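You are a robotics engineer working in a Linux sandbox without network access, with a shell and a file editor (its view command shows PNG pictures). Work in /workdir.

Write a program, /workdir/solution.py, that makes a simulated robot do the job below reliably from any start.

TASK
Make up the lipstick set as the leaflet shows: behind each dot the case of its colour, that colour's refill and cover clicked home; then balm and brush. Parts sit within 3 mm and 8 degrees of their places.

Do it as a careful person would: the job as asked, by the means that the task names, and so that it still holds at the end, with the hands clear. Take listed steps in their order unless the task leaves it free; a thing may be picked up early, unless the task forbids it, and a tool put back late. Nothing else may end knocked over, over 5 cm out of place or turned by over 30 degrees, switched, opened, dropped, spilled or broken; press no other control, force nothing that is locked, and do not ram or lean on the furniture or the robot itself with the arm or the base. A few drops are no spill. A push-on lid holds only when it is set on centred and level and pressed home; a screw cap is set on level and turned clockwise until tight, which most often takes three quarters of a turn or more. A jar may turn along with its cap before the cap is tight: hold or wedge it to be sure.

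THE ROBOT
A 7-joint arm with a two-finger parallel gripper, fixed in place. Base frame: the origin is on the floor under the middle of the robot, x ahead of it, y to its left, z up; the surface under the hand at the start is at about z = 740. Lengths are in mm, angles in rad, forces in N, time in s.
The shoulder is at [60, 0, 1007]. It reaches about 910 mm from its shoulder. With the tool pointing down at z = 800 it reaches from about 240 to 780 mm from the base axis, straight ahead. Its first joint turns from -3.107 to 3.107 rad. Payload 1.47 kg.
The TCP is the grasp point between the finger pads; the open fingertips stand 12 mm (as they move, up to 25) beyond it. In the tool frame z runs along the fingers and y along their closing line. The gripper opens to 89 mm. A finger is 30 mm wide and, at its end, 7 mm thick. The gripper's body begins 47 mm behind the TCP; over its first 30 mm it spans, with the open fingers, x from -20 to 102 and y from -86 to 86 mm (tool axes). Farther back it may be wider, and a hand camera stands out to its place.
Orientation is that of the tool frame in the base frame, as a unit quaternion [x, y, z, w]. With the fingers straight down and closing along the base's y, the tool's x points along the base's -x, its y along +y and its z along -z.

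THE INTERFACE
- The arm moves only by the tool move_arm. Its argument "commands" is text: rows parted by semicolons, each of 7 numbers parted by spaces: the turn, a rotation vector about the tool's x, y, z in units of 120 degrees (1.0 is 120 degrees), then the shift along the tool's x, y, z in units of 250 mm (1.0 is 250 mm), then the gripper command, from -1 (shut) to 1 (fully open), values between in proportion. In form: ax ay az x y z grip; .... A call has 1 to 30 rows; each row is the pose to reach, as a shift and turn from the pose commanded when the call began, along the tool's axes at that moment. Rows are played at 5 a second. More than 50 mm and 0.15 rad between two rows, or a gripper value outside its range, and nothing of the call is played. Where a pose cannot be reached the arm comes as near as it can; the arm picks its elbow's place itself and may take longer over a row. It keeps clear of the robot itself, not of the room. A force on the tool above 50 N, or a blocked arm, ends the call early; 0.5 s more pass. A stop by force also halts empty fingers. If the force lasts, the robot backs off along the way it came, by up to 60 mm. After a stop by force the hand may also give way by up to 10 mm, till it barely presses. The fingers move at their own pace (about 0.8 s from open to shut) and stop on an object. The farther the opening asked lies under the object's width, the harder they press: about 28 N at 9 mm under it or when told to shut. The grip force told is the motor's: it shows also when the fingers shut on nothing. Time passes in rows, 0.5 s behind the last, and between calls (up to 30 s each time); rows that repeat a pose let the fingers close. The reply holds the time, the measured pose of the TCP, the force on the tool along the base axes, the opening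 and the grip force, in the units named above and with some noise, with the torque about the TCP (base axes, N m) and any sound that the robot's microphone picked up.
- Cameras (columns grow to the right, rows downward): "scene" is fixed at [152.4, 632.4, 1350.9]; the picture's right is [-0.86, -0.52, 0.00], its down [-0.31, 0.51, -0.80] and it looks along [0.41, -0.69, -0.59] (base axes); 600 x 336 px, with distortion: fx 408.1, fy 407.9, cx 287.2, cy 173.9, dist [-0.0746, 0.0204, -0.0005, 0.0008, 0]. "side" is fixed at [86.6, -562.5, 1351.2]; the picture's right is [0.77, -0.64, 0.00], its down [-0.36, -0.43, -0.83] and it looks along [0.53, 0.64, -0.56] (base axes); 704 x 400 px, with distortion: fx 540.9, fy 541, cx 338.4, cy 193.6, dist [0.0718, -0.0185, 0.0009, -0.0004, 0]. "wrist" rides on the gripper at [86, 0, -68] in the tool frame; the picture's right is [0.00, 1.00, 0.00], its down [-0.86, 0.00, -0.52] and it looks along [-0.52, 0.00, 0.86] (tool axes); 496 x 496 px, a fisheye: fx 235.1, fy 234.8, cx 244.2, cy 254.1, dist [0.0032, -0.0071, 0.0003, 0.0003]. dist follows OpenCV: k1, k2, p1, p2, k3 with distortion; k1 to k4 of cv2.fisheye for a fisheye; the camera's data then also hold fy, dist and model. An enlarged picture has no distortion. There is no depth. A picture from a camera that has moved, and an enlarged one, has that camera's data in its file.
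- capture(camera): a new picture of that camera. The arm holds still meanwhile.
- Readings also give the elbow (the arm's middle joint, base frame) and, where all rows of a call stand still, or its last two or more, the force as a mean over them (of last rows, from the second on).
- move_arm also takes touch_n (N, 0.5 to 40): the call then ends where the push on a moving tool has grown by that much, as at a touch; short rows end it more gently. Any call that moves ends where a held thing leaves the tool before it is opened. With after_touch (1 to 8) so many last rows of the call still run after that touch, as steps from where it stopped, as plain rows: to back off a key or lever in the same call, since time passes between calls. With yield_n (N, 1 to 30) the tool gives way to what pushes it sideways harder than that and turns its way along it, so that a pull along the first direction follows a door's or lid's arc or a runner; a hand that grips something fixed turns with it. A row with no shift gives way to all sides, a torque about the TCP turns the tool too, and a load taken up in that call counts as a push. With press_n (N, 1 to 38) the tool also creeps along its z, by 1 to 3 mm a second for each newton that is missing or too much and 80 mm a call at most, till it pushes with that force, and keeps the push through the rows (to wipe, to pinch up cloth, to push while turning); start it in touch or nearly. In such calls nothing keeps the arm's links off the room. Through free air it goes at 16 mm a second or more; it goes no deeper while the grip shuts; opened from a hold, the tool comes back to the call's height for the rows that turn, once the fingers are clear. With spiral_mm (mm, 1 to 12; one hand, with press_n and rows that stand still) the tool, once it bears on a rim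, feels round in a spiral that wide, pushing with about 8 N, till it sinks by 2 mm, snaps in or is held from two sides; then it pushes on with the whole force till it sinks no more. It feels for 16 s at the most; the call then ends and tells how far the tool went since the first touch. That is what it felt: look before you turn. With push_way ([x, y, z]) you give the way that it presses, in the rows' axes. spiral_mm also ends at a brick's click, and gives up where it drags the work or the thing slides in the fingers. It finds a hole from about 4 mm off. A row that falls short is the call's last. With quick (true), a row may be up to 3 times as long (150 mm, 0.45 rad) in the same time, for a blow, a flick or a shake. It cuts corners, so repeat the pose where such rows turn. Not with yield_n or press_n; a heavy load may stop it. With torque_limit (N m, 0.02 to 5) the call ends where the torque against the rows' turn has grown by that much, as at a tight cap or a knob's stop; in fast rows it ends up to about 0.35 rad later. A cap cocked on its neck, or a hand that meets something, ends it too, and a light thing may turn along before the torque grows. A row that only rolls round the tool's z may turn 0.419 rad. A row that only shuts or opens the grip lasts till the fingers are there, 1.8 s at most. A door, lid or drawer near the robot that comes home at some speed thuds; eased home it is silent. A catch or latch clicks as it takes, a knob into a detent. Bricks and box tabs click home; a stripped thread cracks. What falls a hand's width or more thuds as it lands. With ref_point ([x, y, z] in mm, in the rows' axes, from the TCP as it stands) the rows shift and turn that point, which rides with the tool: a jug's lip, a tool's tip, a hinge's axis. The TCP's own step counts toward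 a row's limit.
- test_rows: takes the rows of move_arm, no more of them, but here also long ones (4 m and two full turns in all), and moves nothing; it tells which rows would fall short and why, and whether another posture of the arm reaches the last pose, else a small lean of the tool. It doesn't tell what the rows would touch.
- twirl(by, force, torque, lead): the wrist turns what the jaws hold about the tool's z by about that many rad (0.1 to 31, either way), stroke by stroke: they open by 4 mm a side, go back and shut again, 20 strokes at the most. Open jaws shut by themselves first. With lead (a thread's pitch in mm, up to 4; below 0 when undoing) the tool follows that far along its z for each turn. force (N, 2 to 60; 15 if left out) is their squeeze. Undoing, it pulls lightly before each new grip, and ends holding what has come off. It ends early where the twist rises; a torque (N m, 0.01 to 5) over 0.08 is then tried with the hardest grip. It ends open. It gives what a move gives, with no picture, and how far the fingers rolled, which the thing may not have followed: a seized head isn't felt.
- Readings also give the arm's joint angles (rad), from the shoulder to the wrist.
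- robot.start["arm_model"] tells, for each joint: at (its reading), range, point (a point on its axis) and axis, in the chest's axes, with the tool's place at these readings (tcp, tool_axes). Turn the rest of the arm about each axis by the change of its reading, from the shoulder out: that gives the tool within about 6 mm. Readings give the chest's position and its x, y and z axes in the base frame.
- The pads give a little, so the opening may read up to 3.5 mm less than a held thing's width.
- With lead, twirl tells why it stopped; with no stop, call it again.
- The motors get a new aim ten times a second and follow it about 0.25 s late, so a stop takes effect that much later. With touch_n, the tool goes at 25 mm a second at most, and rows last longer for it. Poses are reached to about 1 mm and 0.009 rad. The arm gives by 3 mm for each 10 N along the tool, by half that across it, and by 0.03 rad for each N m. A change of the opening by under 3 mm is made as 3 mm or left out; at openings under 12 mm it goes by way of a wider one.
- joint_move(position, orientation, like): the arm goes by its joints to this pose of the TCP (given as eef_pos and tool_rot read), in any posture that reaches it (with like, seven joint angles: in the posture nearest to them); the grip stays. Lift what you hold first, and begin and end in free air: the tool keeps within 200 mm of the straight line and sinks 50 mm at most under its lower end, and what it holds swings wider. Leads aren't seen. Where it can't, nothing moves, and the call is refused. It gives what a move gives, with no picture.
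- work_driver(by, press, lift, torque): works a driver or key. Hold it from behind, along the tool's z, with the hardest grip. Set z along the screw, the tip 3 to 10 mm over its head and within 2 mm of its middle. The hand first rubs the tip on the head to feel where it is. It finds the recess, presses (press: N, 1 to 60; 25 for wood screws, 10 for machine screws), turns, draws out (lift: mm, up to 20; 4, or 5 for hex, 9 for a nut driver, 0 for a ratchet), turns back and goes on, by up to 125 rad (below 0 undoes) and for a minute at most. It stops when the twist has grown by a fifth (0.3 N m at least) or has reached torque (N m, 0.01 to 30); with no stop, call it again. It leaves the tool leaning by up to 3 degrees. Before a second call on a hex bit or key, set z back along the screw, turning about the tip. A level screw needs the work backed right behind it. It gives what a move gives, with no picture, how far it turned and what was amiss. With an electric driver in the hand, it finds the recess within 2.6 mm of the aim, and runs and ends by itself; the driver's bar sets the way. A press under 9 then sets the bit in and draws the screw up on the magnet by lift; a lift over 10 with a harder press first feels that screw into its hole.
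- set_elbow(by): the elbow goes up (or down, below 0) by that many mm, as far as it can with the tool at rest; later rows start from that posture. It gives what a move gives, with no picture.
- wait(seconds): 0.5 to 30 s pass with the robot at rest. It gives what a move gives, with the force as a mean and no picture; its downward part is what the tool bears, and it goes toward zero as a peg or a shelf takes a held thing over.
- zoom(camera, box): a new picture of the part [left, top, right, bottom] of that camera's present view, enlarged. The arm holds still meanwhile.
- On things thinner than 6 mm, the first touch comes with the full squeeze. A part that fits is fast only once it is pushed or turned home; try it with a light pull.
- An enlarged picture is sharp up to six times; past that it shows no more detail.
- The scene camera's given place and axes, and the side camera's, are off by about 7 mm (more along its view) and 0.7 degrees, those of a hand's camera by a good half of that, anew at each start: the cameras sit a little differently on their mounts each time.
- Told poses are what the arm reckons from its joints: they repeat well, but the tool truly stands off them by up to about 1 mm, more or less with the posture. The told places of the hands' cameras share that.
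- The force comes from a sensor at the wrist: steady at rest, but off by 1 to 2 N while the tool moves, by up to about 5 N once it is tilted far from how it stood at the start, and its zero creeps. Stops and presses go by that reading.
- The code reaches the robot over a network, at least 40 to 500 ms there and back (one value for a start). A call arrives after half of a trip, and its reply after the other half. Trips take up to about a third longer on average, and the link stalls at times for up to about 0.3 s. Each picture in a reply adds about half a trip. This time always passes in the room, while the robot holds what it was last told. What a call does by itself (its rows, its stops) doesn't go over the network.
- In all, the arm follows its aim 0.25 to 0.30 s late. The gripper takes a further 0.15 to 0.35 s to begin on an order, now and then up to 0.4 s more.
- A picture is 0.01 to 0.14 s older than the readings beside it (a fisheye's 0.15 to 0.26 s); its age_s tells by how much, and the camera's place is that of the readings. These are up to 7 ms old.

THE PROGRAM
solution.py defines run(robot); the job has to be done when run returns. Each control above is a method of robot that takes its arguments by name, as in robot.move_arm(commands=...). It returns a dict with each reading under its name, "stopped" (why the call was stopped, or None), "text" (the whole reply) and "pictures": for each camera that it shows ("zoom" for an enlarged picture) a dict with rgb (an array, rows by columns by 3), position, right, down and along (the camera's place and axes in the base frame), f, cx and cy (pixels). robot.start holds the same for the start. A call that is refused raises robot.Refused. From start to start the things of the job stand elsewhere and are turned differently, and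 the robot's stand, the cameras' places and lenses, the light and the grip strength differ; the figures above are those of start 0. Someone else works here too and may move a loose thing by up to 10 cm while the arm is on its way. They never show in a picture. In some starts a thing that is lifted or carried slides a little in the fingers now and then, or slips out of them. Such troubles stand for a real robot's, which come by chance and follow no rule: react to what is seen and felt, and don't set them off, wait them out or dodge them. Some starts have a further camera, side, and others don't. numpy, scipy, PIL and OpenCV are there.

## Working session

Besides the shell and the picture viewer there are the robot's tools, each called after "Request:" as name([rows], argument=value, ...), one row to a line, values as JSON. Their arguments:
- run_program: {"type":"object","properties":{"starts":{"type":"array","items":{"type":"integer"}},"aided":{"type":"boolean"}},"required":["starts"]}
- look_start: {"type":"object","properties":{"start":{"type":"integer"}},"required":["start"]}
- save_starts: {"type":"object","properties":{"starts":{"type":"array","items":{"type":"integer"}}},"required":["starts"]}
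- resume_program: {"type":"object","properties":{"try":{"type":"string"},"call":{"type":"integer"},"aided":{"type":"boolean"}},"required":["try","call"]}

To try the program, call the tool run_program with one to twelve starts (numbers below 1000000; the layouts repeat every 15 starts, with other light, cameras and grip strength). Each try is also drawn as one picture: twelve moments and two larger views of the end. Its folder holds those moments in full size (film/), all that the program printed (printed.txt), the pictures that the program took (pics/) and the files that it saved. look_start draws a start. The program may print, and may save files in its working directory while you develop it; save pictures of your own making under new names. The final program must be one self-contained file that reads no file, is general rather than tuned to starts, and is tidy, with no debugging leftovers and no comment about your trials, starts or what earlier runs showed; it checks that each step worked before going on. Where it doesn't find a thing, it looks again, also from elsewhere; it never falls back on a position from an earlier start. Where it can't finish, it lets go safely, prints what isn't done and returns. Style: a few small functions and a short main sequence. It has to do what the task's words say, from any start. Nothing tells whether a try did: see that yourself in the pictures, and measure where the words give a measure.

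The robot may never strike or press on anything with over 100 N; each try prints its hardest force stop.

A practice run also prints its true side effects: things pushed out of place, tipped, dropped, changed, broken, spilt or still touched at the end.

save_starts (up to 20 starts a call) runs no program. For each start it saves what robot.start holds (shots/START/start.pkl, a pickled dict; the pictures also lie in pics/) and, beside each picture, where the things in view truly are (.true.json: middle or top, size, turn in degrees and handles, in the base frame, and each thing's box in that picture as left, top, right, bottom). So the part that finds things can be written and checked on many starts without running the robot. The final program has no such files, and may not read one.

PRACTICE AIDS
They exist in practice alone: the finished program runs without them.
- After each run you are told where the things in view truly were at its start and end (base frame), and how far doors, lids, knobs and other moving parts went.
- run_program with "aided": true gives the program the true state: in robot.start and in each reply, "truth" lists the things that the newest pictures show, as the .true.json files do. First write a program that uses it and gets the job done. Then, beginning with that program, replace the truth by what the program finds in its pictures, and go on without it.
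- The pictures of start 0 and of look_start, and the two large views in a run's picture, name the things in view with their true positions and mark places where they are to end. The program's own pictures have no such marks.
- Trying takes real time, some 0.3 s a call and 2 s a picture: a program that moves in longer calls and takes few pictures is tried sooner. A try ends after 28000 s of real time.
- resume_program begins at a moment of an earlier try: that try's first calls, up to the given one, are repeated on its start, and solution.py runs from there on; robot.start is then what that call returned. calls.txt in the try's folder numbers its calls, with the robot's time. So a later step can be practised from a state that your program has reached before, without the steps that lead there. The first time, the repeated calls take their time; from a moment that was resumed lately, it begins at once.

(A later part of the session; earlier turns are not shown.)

```bash
cd /workdir; ls; wc -l src/*.py; cat src/a_shapes.py
```

```text
__pycache__
dev
pics
runs
shots
solution.py
src
start0
v
  244 src/a_shapes.py
  247 src/b_vision.py
  227 src/b_x_finding.py
  334 src/c_arm.py
  433 src/d_job.py
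 1485 total
"""Makes up the lipstick set: cases, refills, covers, then the balm and the brush.

Every thing is a small solid model that is fitted to pictures of the wrist camera. The same
models give the hand its clearance. Lengths are in mm, poses are 4 x 4 matrices in the base frame.
"""
from dataclasses import dataclass, replace
from functools import cached_property, lru_cache
from itertools import product

import cv2
import numpy as np
from scipy.ndimage import gaussian_filter1d
from scipy.optimize import linear_sum_assignment
from scipy.spatial.transform import Rotation

# ---------------------------------------------------------------- shapes

TABLE = 740.0
AREA = (280.0, 900.0, -660.0, 620.0)  # the part of the table that is searched: x from, to, y from, to
UP = np.array([0.0, 0.0, 1.0])
COLOURS = ("purple", "orange", "pink", "red")
NONE, BODY, GOLD, BORE, BLACK, MINT, HAIR, TOP, SIDE, HOLE, DOT = range(11)

# Turned parts, from foot to top: (height, radius, material up to the next point).
PROFILES = {
    "case": [(.02, 0, BODY), (0, 10, BODY), (.5, 10.5, BODY), (34.5, 10.5, GOLD), (38, 10.5, BODY),
             (39, 10.5, BODY), (39.98, 9.5, BODY), (40, 7.9, BODY), (38.5, 6.4, BORE), (38.48, 0, NONE)],
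    "refill": [(.02, 0, GOLD), (0, 5, GOLD), (1, 6, GOLD), (17, 6, BODY), (17.02, 8, BODY), (37, 8, BODY),
               (37.02, 5.8, BODY), (47.5, 5.8, BODY), (53.8, 3.2, BODY), (55, 1.5, BODY), (55.02, 0, NONE)],
    "cover": [(.04, 0, BORE), (.02, 8.6, BODY), (0, 10.5, BODY), (1, 10.5, GOLD), (4.2, 10.5, BODY),
              (43.5, 10.5, BODY), (45, 9.3, BODY), (45.02, 0, NONE)],
    "balm": [(.02, 0, MINT), (0, 15.2, MINT), (.8, 16, MINT), (24, 16, GOLD), (34.8, 16, GOLD),
             (36, 14.8, GOLD), (36.02, 0, NONE)],
    "brush": [(.02, 0, BLACK), (0, 5, BLACK), (1, 6, BLACK), (62, 6, BLACK), (70, 4.5, GOLD),
              (88, 3.4, HAIR), (94, 3.6, HAIR), (101, .6, HAIR), (101.02, 0, NONE)],
}
PROFILES = {kind: np.array(points, float) for kind, points in PROFILES.items()}
BOXES = {"stand": (210, 110, 30), "holder": (250, 60, 24), "leaflet": (420, 297, 1)}
LEAFLET_SLOPE = np.radians(63)
HOLDER_FLOOR = {"refill": 7.0, "brush": 5.0}
HOLDER_SLOTS = (-100, -50, 0, 50, 100)
STAND_FLOOR = 12.0
SLEEVE_TOP = 37.0
ON_CASE = {"refill": 23.0, "cover": 40.0}  # the height of their feet in a case
ROW = (75, 25, -25, -75)
HOLES = [(x, -14, 11) for x in ROW] + [(50, 28, 16.5), (-50, 30, 6.5)]  # x, y, radius
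DOTS = [(x, -41, 7.5) for x in ROW]
MARKS = {"stand": [(*hole, HOLE) for hole in HOLES] + [(*dot, DOT) for dot in DOTS],
         "holder": [(x, 0, 6.5, HOLE) for x in HOLDER_SLOTS]}
PARTS = [*product(("case", "refill", "cover"), COLOURS), ("balm", ""), ("brush", "")]  # in the leaflet's order


def unit(v):
    return v / np.maximum(np.linalg.norm(v, axis=-1, keepdims=True), 1e-12)


def pose(p=(0, 0, 0), turn=(0, 0, 0)):
    """The pose at p, turned by a rotation vector or matrix."""
    T = np.eye(4)
    T[:3, :3] = turn if np.ndim(turn) == 2 else Rotation.from_rotvec(turn).as_matrix()
    T[:3, 3] = p
    return T


def inverse(T):
    return pose(-T[:3, :3].T @ T[:3, 3], T[:3, :3].T)


def apply(T, points):
    return np.asarray(points, float) @ T[:3, :3].T + T[:3, 3]


def raised(T, height):
    return pose(UP * height) @ T


def turned_about(point, turn):
    return pose(point, turn) @ pose(-np.asarray(point, float))


def rotvec(R):
    return Rotation.from_matrix(R[:3, :3]).as_rotvec()


def heading(yaw):
    return np.array([np.cos(yaw), np.sin(yaw), 0.0])


def bearing(v):
    return np.arctan2(v[1], v[0])


def wrapped(angle):
    return (angle + np.pi) % (2 * np.pi) - np.pi


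@dataclass(eq=False)
class Thing:
    """A turned part or a box; its origin is the middle of its foot and z runs to its top."""
    kind: str
    T: np.ndarray
    colour: str = ""
    size: tuple = None

    @property
    def key(self):
        return self.kind, self.colour

    @property
    def name(self):
        return f"{self.colour} {self.kind}".strip()

    @property
    def box(self):
        return np.array(self.size or BOXES[self.kind], float)

    @property
    def turned(self):
        return self.kind in PROFILES

    @property
    def length(self):
        return PROFILES[self.kind][:, 0].max() if self.turned else self.box[2]

    @property
    def radius(self):
        return PROFILES[self.kind][:, 1].max() if self.turned else np.hypot(*self.box[:2]) / 2

    @property
    def foot(self):
        return self.T[:3, 3]

    @property
    def axis(self):
        return self.T[:3, 2]

    @property
    def middle(self):
        return self.at(self.length / 2)

    @property
    def top(self):
        """The height of its highest point."""
        return max(self.foot[2], self.at(self.length)[2]) + self.radius * self.turned * np.hypot(*self.axis[:2])

    @property
    def lying(self):
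        return abs(self.axis[2]) < .7

    def at(self, height):
        return self.foot + self.axis * height

    def moved(self, motion):
        return replace(self, T=motion @ self.T)


def part_at(kind, colour, middle, axis):
    across = unit(np.cross(axis, (0, 1, 0) if abs(axis[2]) > .7 else UP))
    T = pose(middle, np.column_stack([across, np.cross(axis, across), axis]))
    return Thing(kind, T @ pose((0, 0, -PROFILES[kind][:, 0].max() / 2)), colour)


def tip_reach(gap):
    """How far the fingertips stand beyond the TCP at this opening."""
    return np.interp(gap, (0, 15, 25, 40, 60, 89), (24.5, 25.2, 25.1, 24.2, 21.1, 12.3))


def hand_boxes(gap):
    """The hand in the tool frame, as rows of x from, to, y from, to, z from, to."""
    half, tip = gap / 2, tip_reach(gap)
    finger = [(-16, 16, half, half + 7, tip - 42, tip),
              (-8, 8, half + 7, half + 14, tip - 42, tip - 7),
              (-14, 14, half + 3, half + 20, -50, tip - 38),
              (-7, 7, half + 20, half + 36, -52, tip - 47),
              (-7, 7, half + 36, min(half + 53, 87), -75, tip - 56 - gap / 8)]
    mirrored = [(a, b, -d, -c, e, f) for a, b, c, d, e, f in finger]
    body = [(-25, 31, -52, 52, -85, -46), (-38, 38, -52, 52, -190, -85), (-57, -30, -18, 18, -123, -81)]
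    camera = [(87, 104, -14, 14, -80, -65), (74, 111, -14, 14, -102, -72), (30, 85, -7, 7, -128, -86)]
    return np.array(finger + mirrored + body + camera, float)


def hand_things(tool, gap):
    """What the wrist camera can see of the hand."""
    return [Thing("hand", tool @ pose(((a + b) / 2, (c + d) / 2, e)), size=(b - a, d - c, f - e))
            for a, b, c, d, e, f in hand_boxes(gap)[:12]]


def hit_turned(profile, eye, rays):
    z0, r0, material = profile[:-1].T
    z1, r1, _ = profile[1:].T
    slope = (r1 - r0) / (z1 - z0)
    r_eye = r0 + slope * (eye[2] - z0)
    x, y, z = rays.T[:, :, None]
    a = x * x + y * y - (slope * z) ** 2
    b = x * eye[0] + y * eye[1] - slope * z * r_eye
    square = b * b - a * (eye[0] ** 2 + eye[1] ** 2 - r_eye ** 2)
    root = np.sqrt(np.maximum(square, 0))
    t = np.stack([-b - root, -b + root]) / np.where(a == 0, 1e-12, a)
    height = eye[2] + t * z
    t = np.where((square >= 0) & (t > 0) & ((height - z0) * (height - z1) <= 0), t, np.inf).min(0)
    return t.min(1), material.astype(int)[t.argmin(1)]


def hit_box(thing, eye, rays):
    size = thing.box
    corners = np.array([[-.5, -.5, 0], [.5, .5, 1]]) * size
    t = (corners[:, None] - eye) / np.where(rays == 0, 1e-12, rays)
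    enter, leave = t.min(0).max(1), t.max(0).min(1)
    point = eye + rays * enter[:, None]
    material = np.where(point[:, 2] > size[2] - 1e-6, TOP, SIDE)
    for x, y, r, mark in MARKS.get(thing.kind, ()):
        material[(material == TOP) & (np.hypot(point[:, 0] - x, point[:, 1] - y) < r)] = mark
    return np.where((enter < leave) & (enter > 0), enter, np.inf), material


def cast(things, eye, rays):
    """For each ray: the distance to the first thing that it meets, that thing's index, the material."""
    depth = np.full(len(rays), np.inf)
    index, material = np.full(len(rays), -1), np.zeros(len(rays), int)
    for i, thing in enumerate(things):
        to = thing.middle - eye
        near = np.flatnonzero(to @ to - (rays @ to) ** 2 < thing.radius ** 2 + thing.length ** 2 / 4)
        if not len(near):
            continue
        local = apply(inverse(thing.T), eye), rays[near] @ thing.T[:3, :3]
        t, m = hit_turned(PROFILES[thing.kind], *local) if thing.turned else hit_box(thing, *local)
        first = t < depth[near]
        depth[near[first]], index[near[first]], material[near[first]] = t[first], i, m[first]
    return depth, index, material


def distance_to(thing, points):
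    """Distance of points from a thing, negative inside. The room under the leaflet counts as taken."""
    local = apply(inverse(thing.T), points)
    if thing.turned:
        reach = np.column_stack([np.hypot(local[:, 0], local[:, 1]) - thing.radius,
                                 abs(local[:, 2] - thing.length / 2) - thing.length / 2])
    else:
        reach = abs(local - (0, 0, thing.length / 2)) - thing.box / 2
        if thing.kind == "leaflet":
            reach[:, 2] = local[:, 2]
    return np.linalg.norm(np.maximum(reach, 0), axis=1) + np.minimum(reach.max(1), 0)
```

```bash
cd /workdir; cat src/b_vision.py
```

```text
# ---------------------------------------------------------------- pictures

# For each paint: hue from, to (degrees), saturation from, to, after white balance.
PAINTS = {"purple": (255, 322, .2, 2), "pink": (328, 354, .18, .6), "red": (353, 372, .48, 2),
          "orange": (13, 27.5, .52, 2), "gold": (31, 58, .5, 2), "wood": (23, 40, .24, .54),
          "mint": (85, 185, .09, .6)}
NOMINAL_MOUNT = pose((86, 0, -68), Rotation.from_euler("ZX", (90, -31.15), degrees=True).as_matrix())


def within(value, low, high, soft):
    return np.clip(np.minimum(value - low, high - value) / soft + .5, 0, 1)


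def sample(image, pixels, fill=0.0):
    """The image's values at pixels of shape (rows, columns, 2)."""
    pixels = pixels.astype(np.float32)
    return cv2.remap(image, pixels[..., 0], pixels[..., 1], cv2.INTER_LINEAR, borderValue=(fill,) * 3)


@dataclass
class Camera:
    """What is known of the wrist camera: where it sits on the tool, and how the table looks to it."""
    mount: np.ndarray
    grey: np.ndarray = None


class View:
    """One picture, with the tool's pose and opening at that moment."""

    def __init__(self, picture, tool, gap, camera):
        self.picture, self.tool, self.gap, self.camera = picture, tool, gap, camera
        self.fisheye = picture.get("model") == "fisheye"
        self.focal = np.array([picture["f"], picture.get("fy", picture["f"])])
        self.centre = np.array([picture["cx"], picture["cy"]])
        self.shape = picture["rgb"].shape[:2]
        self.hand = hand_things(tool, gap)
        self.paints = {}

    @property
    def T(self):
        return self.tool @ self.camera.mount

    @property
    def eye(self):
        return self.T[:3, 3]

    def bent(self, angle):
        return angle * np.polyval([*self.picture["dist"][::-1], 1], angle ** 2)

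    def project(self, points):
        p = apply(inverse(self.T), points)
        if self.fisheye:
            off = np.maximum(np.hypot(p[..., 0], p[..., 1]), 1e-9)
            scale = self.bent(np.minimum(np.arctan2(off, p[..., 2]), 1.6)) / off
        else:
            scale = 1 / np.maximum(p[..., 2], 1e-3)
        return p[..., :2] * scale[..., None] * self.focal + self.centre

    def rays(self, pixels):
        p = (np.asarray(pixels, float) - self.centre) / self.focal
        off = np.linalg.norm(p, axis=-1, keepdims=True)
        angle = off + (off - self.bent(off)) if self.fisheye else np.arctan(off)
        return np.concatenate([unit(p) * np.sin(angle), np.cos(angle)], -1) @ self.T[:3, :3].T

    def shows(self, points, margin=4):
        pixels, (rows, columns) = self.project(points), self.shape
        inside = ((pixels >= margin) & (pixels < (columns - margin, rows - margin))).all(-1)
        if self.fisheye:
            inside &= np.linalg.norm(pixels - self.centre, axis=-1) < .51 * rows - margin
        return inside

    def pixel_size(self, point):
        to = point - self.eye
        return (np.linalg.norm(to) if self.fisheye else to @ self.T[:3, 2]) / self.focal[0]

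    @cached_property
    def open_mask(self):
        """Where the picture shows the room, neither the hand nor the lens's rim."""
        pixels = np.mgrid[:self.shape[1]:4, :self.shape[0]:4].T + 1.5
        rays = self.rays(pixels.reshape(-1, 2))
        free = (cast(self.hand, self.eye, rays)[1] < 0) & self.shows(self.eye + rays, 0)
        free = cv2.erode(free.reshape(pixels.shape[:2]).astype(np.uint8), np.ones((5, 5)))
        return cv2.resize(free, self.shape[::-1], interpolation=cv2.INTER_NEAREST).astype(np.float32)

    @cached_property
    def rgb(self):
        return cv2.GaussianBlur(self.picture["rgb"].astype(np.float32), (0, 0), .6) / self.camera.grey

    @cached_property
    def hsv(self):
        return cv2.cvtColor(self.rgb, cv2.COLOR_RGB2HSV)

    @cached_property
    def contrast(self):
        """Brightness and two colour differences; the latter weigh more, as shadows leave them alone."""
        mix = np.array([[.2, .3, .1], [1.5, -1.5, 0], [.6, .6, -1.2]], np.float32)
        return self.rgb @ mix.T

    def paint(self, name):
        """How well each pixel fits a paint, from 0 to 1."""
        if name not in self.paints:
            hue, saturation, value = cv2.split(self.hsv)
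            if name == "black":
                fit = within(value, -1, .45, .15) * within(saturation * value, -1, .16, .06)
            else:
                low, high, pale, deep = PAINTS[name]
                hue = (hue - (low + high) / 2 + 180) % 360 - 180
                fit = within(hue, (low - high) / 2, (high - low) / 2, 4) * within(saturation, pale, deep, .08)
                fit *= within(value * saturation, .04, 9, .03)
            self.paints[name] = fit.astype(np.float32)
        return self.paints[name]


def table_grey(views):
    pixels = [v.picture["rgb"][v.open_mask > 0] for v in views]
    return np.median(np.concatenate(pixels), axis=0).astype(np.float32)


# ---------------------------------------------------------------- fitting models to edges

def circle(x, y, z, radius, spacing):
    angle = np.linspace(0, 2 * np.pi, max(8, int(2 * np.pi * radius / spacing)), endpoint=False)
    out = np.column_stack([np.cos(angle), np.sin(angle), 0 * angle])
    return (x, y, z) + radius * out, np.cross(UP, out)


def line(start, end, spacing):
    count = int(np.linalg.norm(end - start) / spacing + .5)
    steps = (np.arange(count)[:, None] + .5) / max(count, 1)
    return start + steps * (end - start), np.tile(unit(end - start), (count, 1))


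def curves(thing, eye):
    """Points and tangents, in the thing's own frame, of all that could show as an edge from the eye."""
    if not thing.turned:
        corners = np.array([[1, 1, 2], [-1, 1, 2], [-1, -1, 2], [1, -1, 2]]) * thing.box / 2
        found = [line(corners[i - 1], corners[i], 6) for i in range(4)]
        return found + [circle(x, y, thing.length, r, 2) for x, y, r, _ in MARKS.get(thing.kind, ())]
    profile, eye = PROFILES[thing.kind], apply(inverse(thing.T), eye)
    found = [circle(0, 0, z, r, 1.2) for z, r, _ in profile if r > 1]
    for (z0, r0, _), (z1, r1, _) in zip(profile, profile[1:]):
        cosine = (r0 + (r1 - r0) / (z1 - z0) * (eye[2] - z0)) / max(np.hypot(*eye[:2]), 1e-6)
        if abs(cosine) < 1 and z1 - z0 > 1:
            for side in (1, -1):
                out = heading(bearing(eye) + side * np.arccos(cosine))
                found.append(line(r0 * out + z0 * UP, r1 * out + z1 * UP, 1.2))
    return found


def outline(view, thing, others):
    """The thing's visible edges: points, and for each the way across the edge."""
    points, tangents = (np.concatenate(c) for c in zip(*curves(thing, view.eye)))
    points = apply(thing.T, points)
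    across = unit(np.cross(tangents @ thing.T[:3, :3].T, points - view.eye))
    sides = np.concatenate([points + .06 * across, points - .06 * across])
    depth, index, material = (a.reshape(2, -1) for a in cast([thing], view.eye, unit(sides - view.eye)))
    keep = (material[0] != material[1]) & view.shows(points)
    if not thing.turned:
        keep &= (material == TOP).any(0)
    points, across = points[keep], across[keep]
    for shift in (-1, 1):
        beside = points + shift * across - view.eye
        hidden = cast(others, view.eye, unit(beside))[0] < np.linalg.norm(beside, axis=1) - 2.5
        points, across = points[~hidden], across[~hidden]
    return points, across


def edges(view, thing, others, reach):
    """For the model's edge points: how far across the picture's edge lies, and how clear it is."""
    points, across = outline(view, thing, [*others, *view.hand])
    if not len(points):
        return points, across, np.zeros(0), np.zeros(0)
    pixel = view.pixel_size(thing.middle)
    reach, step = max(reach, 1.5 * pixel), pixel / 2
    offsets = np.arange(-reach - 3 * pixel, reach + 3 * pixel, step)
    probes = points[:, None] + offsets[:, None] * across[:, None]
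    along = unit(np.cross(across, points - view.eye))[:, None] * min(.4, 1.5 * pixel)
    profile = sum(sample(view.contrast, view.project(probes + k * along)) for k in (-1, 0, 1)) / 3
    slope = np.linalg.norm(gaussian_filter1d(profile, 1.6, axis=1, order=1, mode="nearest"), axis=2) * 2
    before, here, after = slope[:, :-2], slope[:, 1:-1], slope[:, 2:]
    offsets = offsets[1:-1]
    merit = (here >= before) * (here > after) * here * np.exp(-(offsets / reach) ** 2) * (abs(offsets) <= reach)
    best = np.arange(len(points)), merit.argmax(1)
    bend = np.minimum(before[best] - 2 * here[best] + after[best], -1e-6)
    offset = offsets[best[1]] + step * np.clip((before[best] - after[best]) / bend / 2, -.5, .5)
    return points, across, offset, np.clip((here[best] - .015) / .03, 0, 1) * (merit[best] > 0)


def leverage(points, across, frame):
    """How far edge points move across for a shift along, and a turn about, the frame's axes."""
    R = frame[:3, :3]
    return np.hstack([across @ R, np.cross(points - frame[:3, 3], across) @ R])


def solve(rows, offsets, weights, spread, so_far, noise):
    """The step that best explains the offsets, heedless of outliers, within the given spread."""
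    step, trust = np.zeros(len(spread)), weights
    for scale in (4, 2, 1, 1, 1):
        A = rows * spread
        normal = A.T @ (A * trust[:, None]) / (3 * noise) ** 2 + np.eye(len(spread))
        pull = A.T @ (trust * offsets) / (3 * noise) ** 2 - so_far / np.maximum(spread, 1e-9)
        step = spread * np.linalg.solve(normal, pull)
        trust = weights / (1 + ((offsets - rows @ step) / (scale * noise)) ** 2) ** 2
    return step


def fit(views, thing, others, spread, reaches=(2, 1, .6), axes=np.eye(3)):
    """Moves a thing onto its edges. spread: how far it may shift along and turn about the axes."""
    spread, so_far = np.array(spread, float), np.zeros(6)
    for reach in reaches:
        points, across, offsets, weights = (np.concatenate(a) for a in
                                            zip(*(edges(v, thing, others, reach) for v in views)))
        frame = pose(thing.middle, axes)
        noise = max(reach / 4, min(v.pixel_size(thing.middle) for v in views) / 2)
        step = solve(leverage(points, across, frame), offsets, weights, spread, so_far, noise)
        thing, so_far = thing.moved(frame @ pose(step[:3], step[3:]) @ inverse(frame)), so_far + step
    return thing


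def support(views, thing, others):
    """How many of the model's edge points the pictures bear out, and how many there are."""
    found = total = 0
    for view in views:
        _, _, offsets, weights = edges(view, thing, others, 1)
        found += weights @ (abs(offsets) < .3 + .6 * view.pixel_size(thing.middle))
        total += len(weights)
    return found, total


def confirmed(views, thing, others, share=.5, least=20):
    found, total = support(views, thing, others)
    return total >= least and found >= share * total


def calibrate(camera, views, stand):
    """Finds the camera's true mount, and the stand's place, from views of the stand."""
    spread, so_far = np.array([6, 6, 6, .02, .02, .02, 20, 20, 0, 0, 0, .2]), np.zeros(12)
    for reach in (7, 6, 4, 2, 1, 1):
        frame, data = pose(stand.middle), []
        for view in views:
            points, across, offsets, weights = edges(view, stand, [], reach)
            rows = np.hstack([-leverage(points, across, view.T), leverage(points, across, frame)])
            data.append((rows, offsets, weights / max(1, view.pixel_size(stand.middle)) ** 2))
        step = solve(*(np.concatenate(a) for a in zip(*data)), spread, so_far, max(reach / 3, .5))
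        camera.mount = camera.mount @ pose(step[:3], step[3:6])
        stand, so_far = stand.moved(frame @ pose(step[6:9], step[9:]) @ inverse(frame)), so_far + step
    return stand
```

```bash
cd /workdir; cat src/b_x_finding.py
```

```text
# ---------------------------------------------------------------- finding the stand, holder and leaflet

CELL = 3.0
ON_TABLE = (20, 20, 0, 0, 0, .2)


def top_view(views, image_of, height):
    """The pictures laid on a level plane, as a map over x and y."""
    x, y = np.mgrid[AREA[0] - 60:AREA[1] + 60:CELL, AREA[2]:AREA[3]:CELL]
    points = np.stack([x, y, 0 * x + height], -1)
    total, weight = 0, 1e-9
    for view in views:
        pixels = view.project(points)
        w = sample(view.open_mask, pixels) * unit(view.eye - points)[..., 2] ** 12
        total, weight = total + w * sample(image_of(view), pixels), weight + w
    level = (total / weight).astype(np.float32)
    return points, np.where(weight > 1e-6, level, np.median(level[weight > 1e-6]))


def best_match(points, level, regions, span, yaws):
    """The place and yaw at which the map is highest inside a pattern against the regions around it."""
    half = int(span / CELL)
    x, y = np.mgrid[-half:half + 1, -half:half + 1] * CELL
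    best = (-np.inf, None)
    for yaw in np.radians(yaws):
        c, s = np.cos(yaw), np.sin(yaw)
        kernel = sum(w * mask / mask.sum() for w, mask in regions(c * x + s * y, c * y - s * x))
        score = cv2.filter2D(level, -1, kernel.astype(np.float32), borderType=cv2.BORDER_REPLICATE)
        cell = np.unravel_index(score.argmax(), score.shape)
        if score[cell] > best[0]:
            best = score[cell], pose((*points[cell][:2], TABLE), UP * yaw)
    return best


def brightness(view):
    return np.log(np.clip(view.rgb.min(2), .7, 1.7))


def find_stand(views):
    """A bright board with darker holes and dots."""
    def regions(x, y):
        out = np.maximum(abs(x) - 105, abs(y) - 55)
        marks = np.any([np.hypot(x - a, y - b) < r for a, b, r in HOLES + DOTS], axis=0)
        return (1, (out < 0) & ~marks), (-.5, marks), (-.5, (out > 0) & (out < 12))
    score, T = best_match(*top_view(views, brightness, TABLE + 30), regions, 135, np.arange(0, 360, 4))
    return Thing("stand", T) if score > .15 else None


def find_holder(views):
    """A bar of wood."""
    def regions(x, y):
        out = np.maximum(abs(x) - 125, abs(y) - 30)
        return (1, out < 0), (-1, (out > 0) & (out < 20))
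    wood = top_view(views, lambda view: view.paint("wood"), TABLE + 24)
    score, T = best_match(*wood, regions, 155, np.arange(0, 180, 3))
    return Thing("holder", T) if score > .3 else None


def find_leaflet(views, stand):
    """By its lower edge: paper behind it, table before it and beyond its ends."""
    def regions(x, y):
        return ((1, (abs(x) < 205) & (y > 0) & (y < 15)), (-.7, (abs(x) < 205) & (y < 0) & (y > -15)),
                (-.3, (abs(x) > 225) & (abs(x) < 250) & (abs(y - 8) < 8)))
    points, level = top_view(views, brightness, TABLE)
    level[(distance_to(stand, points.reshape(-1, 3)) < 25).reshape(level.shape) | (points[..., 0] < 560)] = 0
    score, T = best_match(points, level, regions, 255, np.arange(-125, -54, 1.5))
    sheet = T @ pose(turn=(LEAFLET_SLOPE, 0, 0)) @ pose((0, BOXES["leaflet"][1] / 2, -1))
    return fit(views, Thing("leaflet", sheet), [], ON_TABLE, (15, 8, 4, 2)) if score > .1 else None


def dot_colours(views, stand):
    """The colour of each dot on the stand, in the order of the holes."""
    points = apply(stand.T, [[(x + dx, y + dy, stand.length) for dx, dy in product((-3, 0, 3), repeat=2)]
                             for x, y, _ in DOTS])
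    score = sum(np.array([sample(v.paint(c) * v.open_mask, v.project(points)).mean(1) for c in COLOURS])
                for v in views)
    return [COLOURS[i] for i in linear_sum_assignment(-score.T)[1]]


# ---------------------------------------------------------------- finding the parts

def body_paint(kind, colour):
    return colour or {"balm": "mint", "brush": "black"}[kind]


def votes(view, thing):
    """For each material of a part, what each pixel says for it (1) or against it (-1)."""
    key = body_paint(*thing.key), "votes"
    if key not in view.paints:
        own, gold = view.paint(key[0]), view.paint("gold")
        maps = {NONE: -.5 * own, GOLD: np.maximum(2 * gold - 1, own - 1), HAIR: 0 * own,
                BORE: np.maximum(2 * own - 1, view.paint("black") - 1)}
        body = np.maximum(2 * own - 1, .7 * gold - 1)
        view.paints[key] = np.stack([maps.get(material, body) for material in range(HAIR + 1)])
    return view.paints[key]


def face(view, thing, others, grid):
    """Points over what shows of a part and just around it, their materials, and the share that shows."""
    sight = unit(thing.middle - view.eye)
    side = np.cross(thing.axis + 1e-6, sight)
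    wide, long = thing.radius + 4, thing.length / 2 * np.linalg.norm(side) + thing.radius + 6
    u, v = np.mgrid[-wide:wide:grid, -long:long:grid]
    plane = thing.middle + u[..., None] * unit(side) + v[..., None] * np.cross(sight, unit(side))
    rays = unit(plane.reshape(-1, 3) - view.eye)
    depth, index, material = cast([thing], view.eye, rays)
    inside = index == 0
    depth = np.where(inside, depth, np.linalg.norm(thing.middle - view.eye))
    points = view.eye + rays * depth[:, None]
    keep = cv2.dilate(inside.reshape(u.shape).astype(np.uint8), np.ones((3, 3))).ravel() > 0
    keep &= view.shows(points) & (cast([*others, *view.hand], view.eye, rays)[0] > depth - 1)
    return points[keep], material[keep], keep[inside].mean()


def best_shift(view, thing, others, motions, grid=1.6):
    """The part after that one of some motions which fits the picture's colours best.

    Gives also the area (mm2) that fits, less the area that doesn't, and the whole area that shows."""
    points, material, _ = face(view, thing, others, grid)
    moved = points @ motions[:, :3, :3].transpose(0, 2, 1) + motions[:, None, :3, 3]
    pixels = np.clip(view.project(moved).round().astype(int), 0, np.array(view.shape[::-1]) - 1)
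    area = votes(view, thing)[material, pixels[..., 1], pixels[..., 0]].sum(1) * grid ** 2
    return thing.moved(motions[area.argmax()]), area.max(), np.count_nonzero(material) * grid ** 2


def shifts(reach, step, first=(1, 0, 0), second=(0, 1, 0)):
    offsets = sorted(np.arange(-reach, reach + step / 2, step), key=abs)
    return np.array([pose(a * np.array(first) + b * np.array(second)) for a, b in product(offsets, offsets)])


def evidence(view, thing, others):
    """A part's rating, and the shares of its area and of its edges that the picture bears out."""
    _, area, shown = best_shift(view, thing, others, shifts(0, 1), 1)
    found, total = support([view], thing, others)
    return area + 2.5 * (2 * found - total), (1 + area / max(shown, 1)) / 2, found / max(total, 20)


def convincing(view, thing, others):
    _, colours, outlines = evidence(view, thing, others)
    return colours > .3 and outlines > .4 and colours + outlines > 1.1


def settle(view, thing, others):
    """Fits a part that rests on something."""
    thing = best_shift(view, thing, others, shifts(4.5, 1.5))[0]
    return fit([view], thing, others, (5, 5, 0, 0, 0, .2 * thing.lying), (2.5, 1.5, .8, .5))


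def vanished(view, part, others):
    """Whether the picture shows that a part is no longer where it was."""
    if np.linalg.norm(part.middle - view.eye) > 330 or face(view, part, others, 2)[2] < .35:
        return False
    _, area, shown = best_shift(view, part, others, shifts(3, 3), 2)
    return area < -.3 * shown and not confirmed([view], fit([view], part, others, (2, 2, 0, 0, 0, 0)), others, .6)


def under(point, things):
    """The stand or holder that is under a point, if any."""
    return next((t for t in things if t.kind in MARKS and distance_to(t, [(*point[:2], TABLE + 5)])[0] < 0), None)


def ground(point, things):
    """The height of the surface under a point."""
    fixture = under(point, things)
    return fixture.top if fixture else TABLE


def sockets(kind, thing):
    """Where the foot of a part may stand in or on a thing."""
    if thing.kind == "holder" and kind in HOLDER_FLOOR:
        return [apply(thing.T, (x, 0, HOLDER_FLOOR[kind])) for x in HOLDER_SLOTS]
    if thing.kind == "stand":
        return [apply(thing.T, (x, y, STAND_FLOOR)) for x, y, r in HOLES if r > PROFILES[kind][:, 1].max()]
    if thing.kind == "case" and thing.axis[2] > .9 and kind in ON_CASE:
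        return [thing.at(ON_CASE[kind])]
    return []


def postures(key, eye, point, things):
    """The ways in which a part that is seen in line with a point may rest."""
    probe, ray = part_at(*key, np.zeros(3), UP), unit(point - eye)
    rests = [(probe.length / 2, UP)] + [(probe.length / 2, -UP)] * (probe.kind not in HOLDER_FLOOR)
    rests += [(probe.radius, heading(yaw)) for yaw in np.radians(np.arange(0, 360, 20))]
    for level in {TABLE} | {t.top for t in things if t.kind in MARKS}:
        for height, axis in rests:
            middle = eye + ray * (level + height - eye[2]) / ray[2]
            if ground(middle, things) == level:
                yield part_at(*key, middle, axis)
    for thing in things:
        for foot in sockets(probe.kind, thing):
            if np.linalg.norm(np.cross(foot + UP * probe.length / 2 - eye, ray)) < 25:
                yield part_at(*key, foot + UP * probe.length / 2, UP)


def explain(view, point, key, things):
    """The rating and the best pose for a part that is seen in line with a point."""
    trials = [best_shift(view, part, things, shifts(9, 3), 2.4) for part in postures(key, view.eye, point, things)]
    trials.sort(key=lambda trial: -trial[1])
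    shortlist = [t[0] for t in trials if t[0].lying][:3] + [t[0] for t in trials if not t[0].lying][:3]
    parts = [settle(view, part, things) for part in shortlist]
    rated = [(evidence(view, part, things)[0] - 60 * (part.axis[2] < -.7), part) for part in parts]
    return max(rated, key=lambda r: r[0], default=(-np.inf, None))


def sightings(view, paint, things):
    """Points in line with those patches of a paint that no known thing explains."""
    mask = np.maximum(view.paint(paint), view.paint("gold") * (paint == "mint")) * view.open_mask > .5
    _, index, material = cast(things, view.eye, view.rays(np.column_stack([columns, rows])))
    explains = np.array([t.turned or t.kind == "leaflet" or (t.kind, paint) == ("holder", "mint")
                         for t in things] + [False])
    taken = explains[index] | (material == DOT) | (material == HOLE) & (paint == "black")
    mask[rows[taken], columns[taken]] = False
    mask = cv2.morphologyEx(mask.astype(np.uint8), cv2.MORPH_OPEN, np.ones((3, 3)))
    _, _, stats, centres = cv2.connectedComponentsWithStats(mask)
    points = []
    for area, ray in sorted(zip(stats[1:, cv2.CC_STAT_AREA], view.rays(centres[1:])), key=lambda s: -s[0]):
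        point = view.eye + ray * (TABLE + 25 - view.eye[2]) / min(ray[2], -1e-3)
        if ray[2] < -.6 and 50 < area * view.pixel_size(point) ** 2 < 4000:
            points.append(point)
    if paint == "black":
        points += [foot + UP * 50 for t in things if t.kind == "holder" for foot in sockets("brush", t)
                   if all(np.linalg.norm(p.foot - foot) > 15 for p in things)]
    return [p for p in points if AREA[0] < p[0] < AREA[1] and AREA[2] < p[1] < AREA[3]
            and view.shows(p, 25) and np.linalg.norm(p - view.eye) < 400]
```

```bash
cd /workdir; cat src/c_arm.py
```

```text
# ---------------------------------------------------------------- the arm

class Setback(Exception):
    """A step did not go as planned."""


class Lost(Setback):
    """The stand or the holder has to be searched for."""


OPEN = 89.0
SHOULDER = np.array([60.0, 0.0, 1007.0])
UPPER_ARM, FOREARM, FOREARM_KINK, WRIST_BACK, WRIST_OFFSET = 297.7, 351.2, .2225, 247.0, 76.0
ELBOW_UP = [0, 0, 0, 1.8, 0, 1.3, 0]
GIVE = .3  # mm for each N along the tool


def tool_pose(p, yaw=0.0, pitch=0.0, roll=0.0):
    """The tool pointing down with its camera toward yaw, leaned sideways by roll and camera up by pitch."""
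    return pose(p, Rotation.from_euler("ZXY", (yaw, roll, -pitch)).as_matrix() * (1, -1, -1))


def tool_angles(tool):
    yaw, roll, dip = Rotation.from_matrix(tool[:3, :3] * (1, -1, -1)).as_euler("ZXY")
    return np.array([yaw, -dip, roll])


def wrist(tool):
    """With the elbow up: the wrist's centre, its distance from the shoulder, its bend and its roll."""
    x, y, z, tcp = tool[:3].T
    centre = tcp - WRIST_BACK * z
    for _ in range(5):
        to, reach = unit(centre - SHOULDER), np.linalg.norm(centre - SHOULDER)
        cosine = (FOREARM ** 2 + reach ** 2 - UPPER_ARM ** 2) / (2 * FOREARM * reach)
        dip = np.arccos(np.clip(cosine, -1, 1)) + FOREARM_KINK
        forearm = np.cos(dip) * to + np.sin(dip) * unit(to * to[2] - UP)
        out = unit(forearm - z * (forearm @ z))
        centre = tcp - WRIST_BACK * z - WRIST_OFFSET * out
    outward = unit((centre - SHOULDER) * (1, 1, 0))
    flipped = out @ outward < 0 and abs(out @ np.cross(UP, outward)) < .5 and forearm @ z > .7
    return centre, reach, np.arccos(forearm @ z) * (-1 if flipped else 1), np.arctan2(out @ y, out @ x)


def between(start, end, share):
    turn = Rotation.from_rotvec(share * rotvec(inverse(start) @ end)).as_matrix()
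    return pose(start[:3, 3] + share * (end[:3, 3] - start[:3, 3]), start[:3, :3] @ turn)


def apart(a, b):
    """The distance and the angle between two poses."""
    return np.linalg.norm(a[:3, 3] - b[:3, 3]), np.linalg.norm(rotvec(inverse(a) @ b))


def in_steps(start, poses, step):
    steps = []
    for a, b in zip([start, *poses], poses):
        distance, angle = apart(a, b)
        count = int(np.ceil(max(distance / step, angle / .14, 1e-6)))
        steps += [between(a, b, (i + 1) / count) for i in range(count)]
    return steps


class Arm:
    """Moves the robot by poses, and keeps track of the pose that it was last told."""

    def __init__(self, robot):
        self.robot, self.opening, self.heard = robot, OPEN, ""
        self.note(robot.start)
        self.aim = self.tool

    def note(self, reply):
        self.tool = pose(reply["eef_pos"], Rotation.from_quat(reply["tool_rot"]).as_matrix())
        self.gap, self.force = reply["finger_gap"], np.array(reply["force"])
        self.heard += str(reply.get("heard") or "")

    def rows(self, poses):
        steps = [inverse(self.aim) @ T for T in poses]
        rows = [[*rotvec(T) / np.radians(120), *T[:3, 3] / 250, 2 * self.opening / OPEN - 1] for T in steps]
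        return ";".join(" ".join(f"{value:.5f}" for value in row) for row in rows)

    def play(self, poses, **options):
        """One call. Tells whether it ran to its end."""
        reply = self.robot.move_arm(commands=self.rows(poses), **options)
        self.note(reply)
        way = unit(poses[-1][:3, 3] - self.aim[:3, 3])
        if "press_n" in options or "measured" in (reply["stopped"] or ""):
            self.aim = self.tool
        elif reply["stopped"]:
            self.aim = pose(way * (way @ (self.tool[:3, 3] - poses[-1][:3, 3]))) @ poses[-1]
        else:
            self.aim = between(poses[-1], self.tool, .25)
        distance, angle = apart(self.aim, self.tool)
        if distance > 4 or angle > .04:
            self.aim = self.tool
            return False
        return not reply["stopped"]

    def move(self, *poses, step=45.0, **options):
        """Goes through poses and comes to rest. Tells whether it got there."""
        steps = in_steps(self.aim, list(poses), step) + [poses[-1]]
        size = 30 if step < 10 else 20
        return all(self.play(steps[i:i + size], **options) for i in range(0, len(steps), size))

    def go(self, *poses, **options):
        if not self.move(*poses, **options):
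            raise Setback("the arm was stopped on its way")

    def feel_down(self, depth):
        """Goes down gently. Tells whether it touched something."""
        return not self.move(raised(self.aim, -depth), step=2.0, touch_n=3.5)

    def press(self, force, **options):
        """Presses straight down, and eases off again."""
        before = self.force[2]
        self.play([self.aim] * 5, press_n=force, push_way=list(-self.aim[2, :3]), **options)
        self.play([raised(self.aim, GIVE * max(self.force[2] - before, 0))] * 2)

    def set_opening(self, opening):
        self.opening = opening
        self.play([self.aim] * 3)

    def rest_at(self, tool):
        """Goes by its joints to a pose, with the elbow up."""
        turn = Rotation.from_matrix(tool[:3, :3]).as_quat()
        self.note(self.robot.joint_move(position=list(tool[:3, 3]), orientation=list(turn), like=ELBOW_UP))
        self.aim = self.tool


# ---------------------------------------------------------------- grips and ways

WALL = 1000.0
PAD = 15.5  # half a finger's width
END_GRIP = {"case": 24, "refill": 20.5, "cover": 18, "balm": 23, "brush": 45}  # fingertips over the foot
SIDE_GRIP = {"case": 30, "refill": 29, "cover": 30, "balm": 28, "brush": 45}  # a finger's corner over the foot
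SPINS = [pose(turn=UP * angle) for angle in np.radians(np.arange(0, 360, 15))]
BALL = 55 * unit(np.array([p for p in product((-1, 0, 1), repeat=3) if any(p)], float))


def wide(part):
    """The opening with which a part is met and left."""
    return 2 * part.radius + 11


def box_points(box, spacing):
    axes = [np.linspace(a, b, 2 + int((b - a) / spacing)) for a, b in np.reshape(box, (3, 2))]
    points = np.stack(np.meshgrid(*axes), -1).reshape(-1, 3)
    return points[(points[:, :, None] == np.reshape(box, (3, 2))).any((1, 2))]


@lru_cache
def hand_points(gap):
    """Points on the pads, and on the rest of the hand, in the tool frame."""
    boxes = [box_points(box, 6 if box[5] > -45 else 10) for box in hand_boxes(gap)]
    points = np.concatenate(boxes + [box_points((-42, 42, -42, 42, -290, -190), 20)])
    pads = points[:, 2] > tip_reach(gap) - 30
    return points[pads], points[~pads]


def part_points(part):
    heights = np.linspace(0, part.length, 7)
    return apply(part.T, np.concatenate([circle(0, 0, z, part.radius, 8)[0] for z in heights]))


def clearance(points, things):
    near = [t for t in things if not t.turned or
            (np.abs(points - t.middle).max(1) < t.length / 2 + 30).any()]
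    return min([WALL - points[:, 0].max()] + [distance_to(t, points).min() for t in near])


def strain(tool):
    """How awkward a pose is for the arm; infinite where the arm can't take it."""
    _, reach, bend, roll = wrist(tool)
    if not 170 < reach < 638 or not .15 < bend < 2.8 or abs(roll) > 2.7:
        return np.inf
    return max(0, reach - 610) / 10 + 5 * max(0, .45 - bend) + roll ** 2 / 8


def cost(tool, part, things):
    """How poor a pose of the tool is for taking or leaving a part; infinite where it won't do."""
    awkward = max(strain(tool), strain(raised(tool, 100)))
    if awkward == np.inf:
        return awkward
    pads, rest = (apply(tool, points) for points in hand_points(wide(part)))
    rest = np.concatenate([rest, wrist(tool)[0] + BALL])
    base = under(part.middle, things)
    obstacles = [t for t in things if t is not base and np.linalg.norm((t.middle - part.middle)[:2]) > 5]
    room = min(clearance(np.concatenate([pads, rest]), obstacles), rest[:, 2].min() - ground(part.middle, things))
    eye = apply(tool, NOMINAL_MOUNT[:3, 3])
    sight = part.at(0 if part.lying else 20) - eye
    hidden = cast(obstacles, eye, unit(sight)[None])[0][0] < np.linalg.norm(sight)
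    return awkward + max(0, 14 - room) ** 2 / 20 + 3 * hidden if room > 2.5 else np.inf


def best_pose(part, grip, things):
    """The cost and the best pose of the tool for a grip, which may go round a part that stands."""
    tools = [part.T @ spin @ grip for spin in SPINS[:1 if part.lying else None]]
    return min(((cost(tool, part, things), tool) for tool in tools), key=lambda option: option[0])


def end_grip(part, lean):
    """The tool in the frame of a part that it holds from the top."""
    height = END_GRIP[part.kind] + PAD * abs(np.sin(lean))
    return tool_pose(UP * height, 0, lean) @ pose((0, 0, -tip_reach(2 * part.radius)))


def side_grip(part, side, lean, roll=0.0):
    """The tool in the frame of a lying part, leaning from its top's end, the pads just off the table."""
    T = pose(turn=UP * roll) @ tool_pose((0, 0, 0), side * np.pi / 2, side * (np.pi / 2 - lean))
    tip, share = tip_reach(2 * part.radius), np.clip(lean / .45, -1, 1)
    corners = apply(T, list(product((PAD, -PAD), np.array([1, -1]) * (wide(part) / 2 + 7), [tip])))
    inward = pose(turn=UP * roll)[:3, 1]
    anchor = apply(T, (PAD * np.sign(T[:3, 0] @ inward) * abs(share), 0, tip))
    along = part.length / 2 + share * (SIDE_GRIP[part.kind] - part.length / 2)
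    return pose(inward * (part.radius - 1.2 - corners[:, 1].max()) / inward[1] + UP * (along - anchor[2])) @ T


def righting_grips(part):
    """Grips, with their costs, in which a lying part can be stood on its foot."""
    return [(abs(lean - 45) / 10, side_grip(part, side, np.radians(lean)))
            for side in (1, -1) for lean in range(30, 66, 5)]


def relay_grips(part):
    """Grips, with their costs, in which a part that lies or stands on its head can be laid elsewhere."""
    leans = [(lean, 0) for lean in range(-55, 41, 5) if part.lying or lean <= -30]
    leans += list(product((-20, 0, 20), (7, -7, 11, -11, 14, -14, 17, -17))) * bool(part.lying)
    return [(abs(lean) / 10 + abs(roll) / 2, side_grip(part, side, *np.radians((lean, roll))))
            for side in (1, -1) for lean, roll in leans]


def best_transfer(part, goals, grips, things):
    """The best way to bring a part to one of some goals: the tool's pose at the part, and the goal."""
    takes = [(extra + c, tool, grip) for extra, grip in grips for c, tool in [best_pose(part, grip, things)]]
    best = (np.inf, None, None)
    for first, tool, grip in sorted(takes, key=lambda take: take[0]):
        for rank, goal in enumerate(goals):
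            if first + rank / 2 < best[0] - 1:
                total = first + rank / 2 + best_pose(goal, grip, things)[0]
                best = min(best, (total, tool, goal), key=lambda option: option[0])
    return best


def free_spots(near, things, count=8):
    """Places on the table with room around them and in easy reach, the nearest first."""
    x, y = np.mgrid[400:661:20, -460:461:20]
    spots = np.column_stack([x.ravel(), y.ravel(), 0 * x.ravel() + TABLE])
    room = np.min([distance_to(t, spots + UP * 15) for t in things], axis=0)
    order = np.linalg.norm(spots - near, axis=1) + 6 * np.maximum(0, 90 - room)
    chosen = []
    for i in np.argsort(order):
        if room[i] > 40 and np.linalg.norm((spots[i] - SHOULDER)[:2]) < 620 and len(chosen) < count:
            chosen += [spots[i]] * all(np.linalg.norm(spots[i] - other) > 55 for other in chosen)
    return chosen


def standing_places(part, things):
    return [part_at(*part.key, spot + UP * part.length / 2, UP) for spot in free_spots(part.middle, things)]


def lying_places(part, things):
    """Poses on the table from which a part is easily stood up."""
    places = [part_at(*part.key, spot + UP * part.radius, heading(bearing(spot - SHOULDER) + turn))
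              for spot in free_spots(part.middle, things) for turn in np.radians((90, -90, 60, -60, 120, -120))]
    grips = [side_grip(part, side, np.radians(40)) for side in (1, -1)]
    return [place for place in places if min(cost(place.T @ grip, place, things) for grip in grips) < 2]


def plan(part, seat, things):
    """The tool's pose at a part, and the goal of its next move: its seat, or else a better posture."""
    options = [(np.inf, None, None)]
    if part.axis[2] > .7:
        for leans in ((0,), (8, -8, 15, -15, 22, -22, 30, -30)):
            if options[-1][0] > 3:
                grips = [(abs(lean) / 5, end_grip(part, np.radians(lean))) for lean in leans]
                options.append(best_transfer(part, [seat], grips, things))
    else:
        if part.lying:
            options.append(best_transfer(part, standing_places(part, things), righting_grips(part), things))
        if options[-1][0] > 9:
            total, tool, goal = best_transfer(part, lying_places(part, things), relay_grips(part), things)
            options.append((total + 9, tool, goal))
    total, tool, goal = min(options, key=lambda option: option[0])
    if total == np.inf:
        raise Setback(f"no grip reaches the {part.name}")
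    return tool, goal


def overhead(tool, things, held=None):
    """A pose of the tool raised till the fingers, and what they hold, are over all that stands near."""
    points = hand_points(OPEN / 2)[0]
    lowest = apply(tool, np.concatenate([points, part_points(held)]) if held else points)[:, 2].min()
    tops = [t.top for t in things if t.turned and np.linalg.norm((t.middle - tool[:3, 3])[:2]) < 75]
    return raised(tool, max(0, max(tops + [TABLE + 45]) + 18 - lowest))


def route(start, end, lift, pull, laps):
    """Poses from start to end: up by lift, across while drawn in and straightened by pull, and down."""
    angles, turn = tool_angles(start), wrapped(tool_angles(end) - tool_angles(start)) + (2 * np.pi * laps, 0, 0)
    count = 1 + int(max((apart(start, end)[0] + pull) / 40, np.linalg.norm(turn) / .13))
    poses = []
    for share in np.linspace(0, 1, count + 1):
        bulge, p = np.sin(np.pi * share), start[:3, 3] + share * (end[:3, 3] - start[:3, 3])
        x, y, _ = p - pull * bulge * heading(bearing(p - SHOULDER))
        yaw, *leans = angles + share * turn
        leans = np.array(leans) * (1 - bulge * (pull > 0))
        poses.append(tool_pose((x, y, max(start[2, 3], end[2, 3]) + lift), yaw, *leans))
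    return poses + [end]


def within_reach(tool):
    _, reach, bend, roll = wrist(tool)
    return 150 < reach < 644 and bend > .08 and abs(roll) < 2.85


def clear_route(start, end, things, gap, held=None):
    """The lowest and straightest route that the arm can take and that keeps clear of things."""
    points = np.concatenate([*hand_points(gap), *([part_points(held)] if held else [])])

    def room(tool):
        return clearance(np.concatenate([apply(tool, points), wrist(tool)[0] + BALL]), things)
    enough, best = min(15, room(start) - 1, room(end) - 1), (min(4, room(start) - 1), None)
    for lift, pull in sorted(product((0, 20, 45, 75, 110), (0, 50, 120, 200)), key=sum):
        for laps in (0, 1, -1):
            poses = route(start, end, lift, pull, laps)
            if all(within_reach(tool) for tool in poses[1:-1]):
                least = min(room(tool) for tool in in_steps(poses[0], poses[1:], 20))
                if least >= enough:
                    return poses
                best = max(best, (least, poses), key=lambda option: option[0])
    if best[1] is None:
        raise Setback("no clear way")
    return best[1]
```

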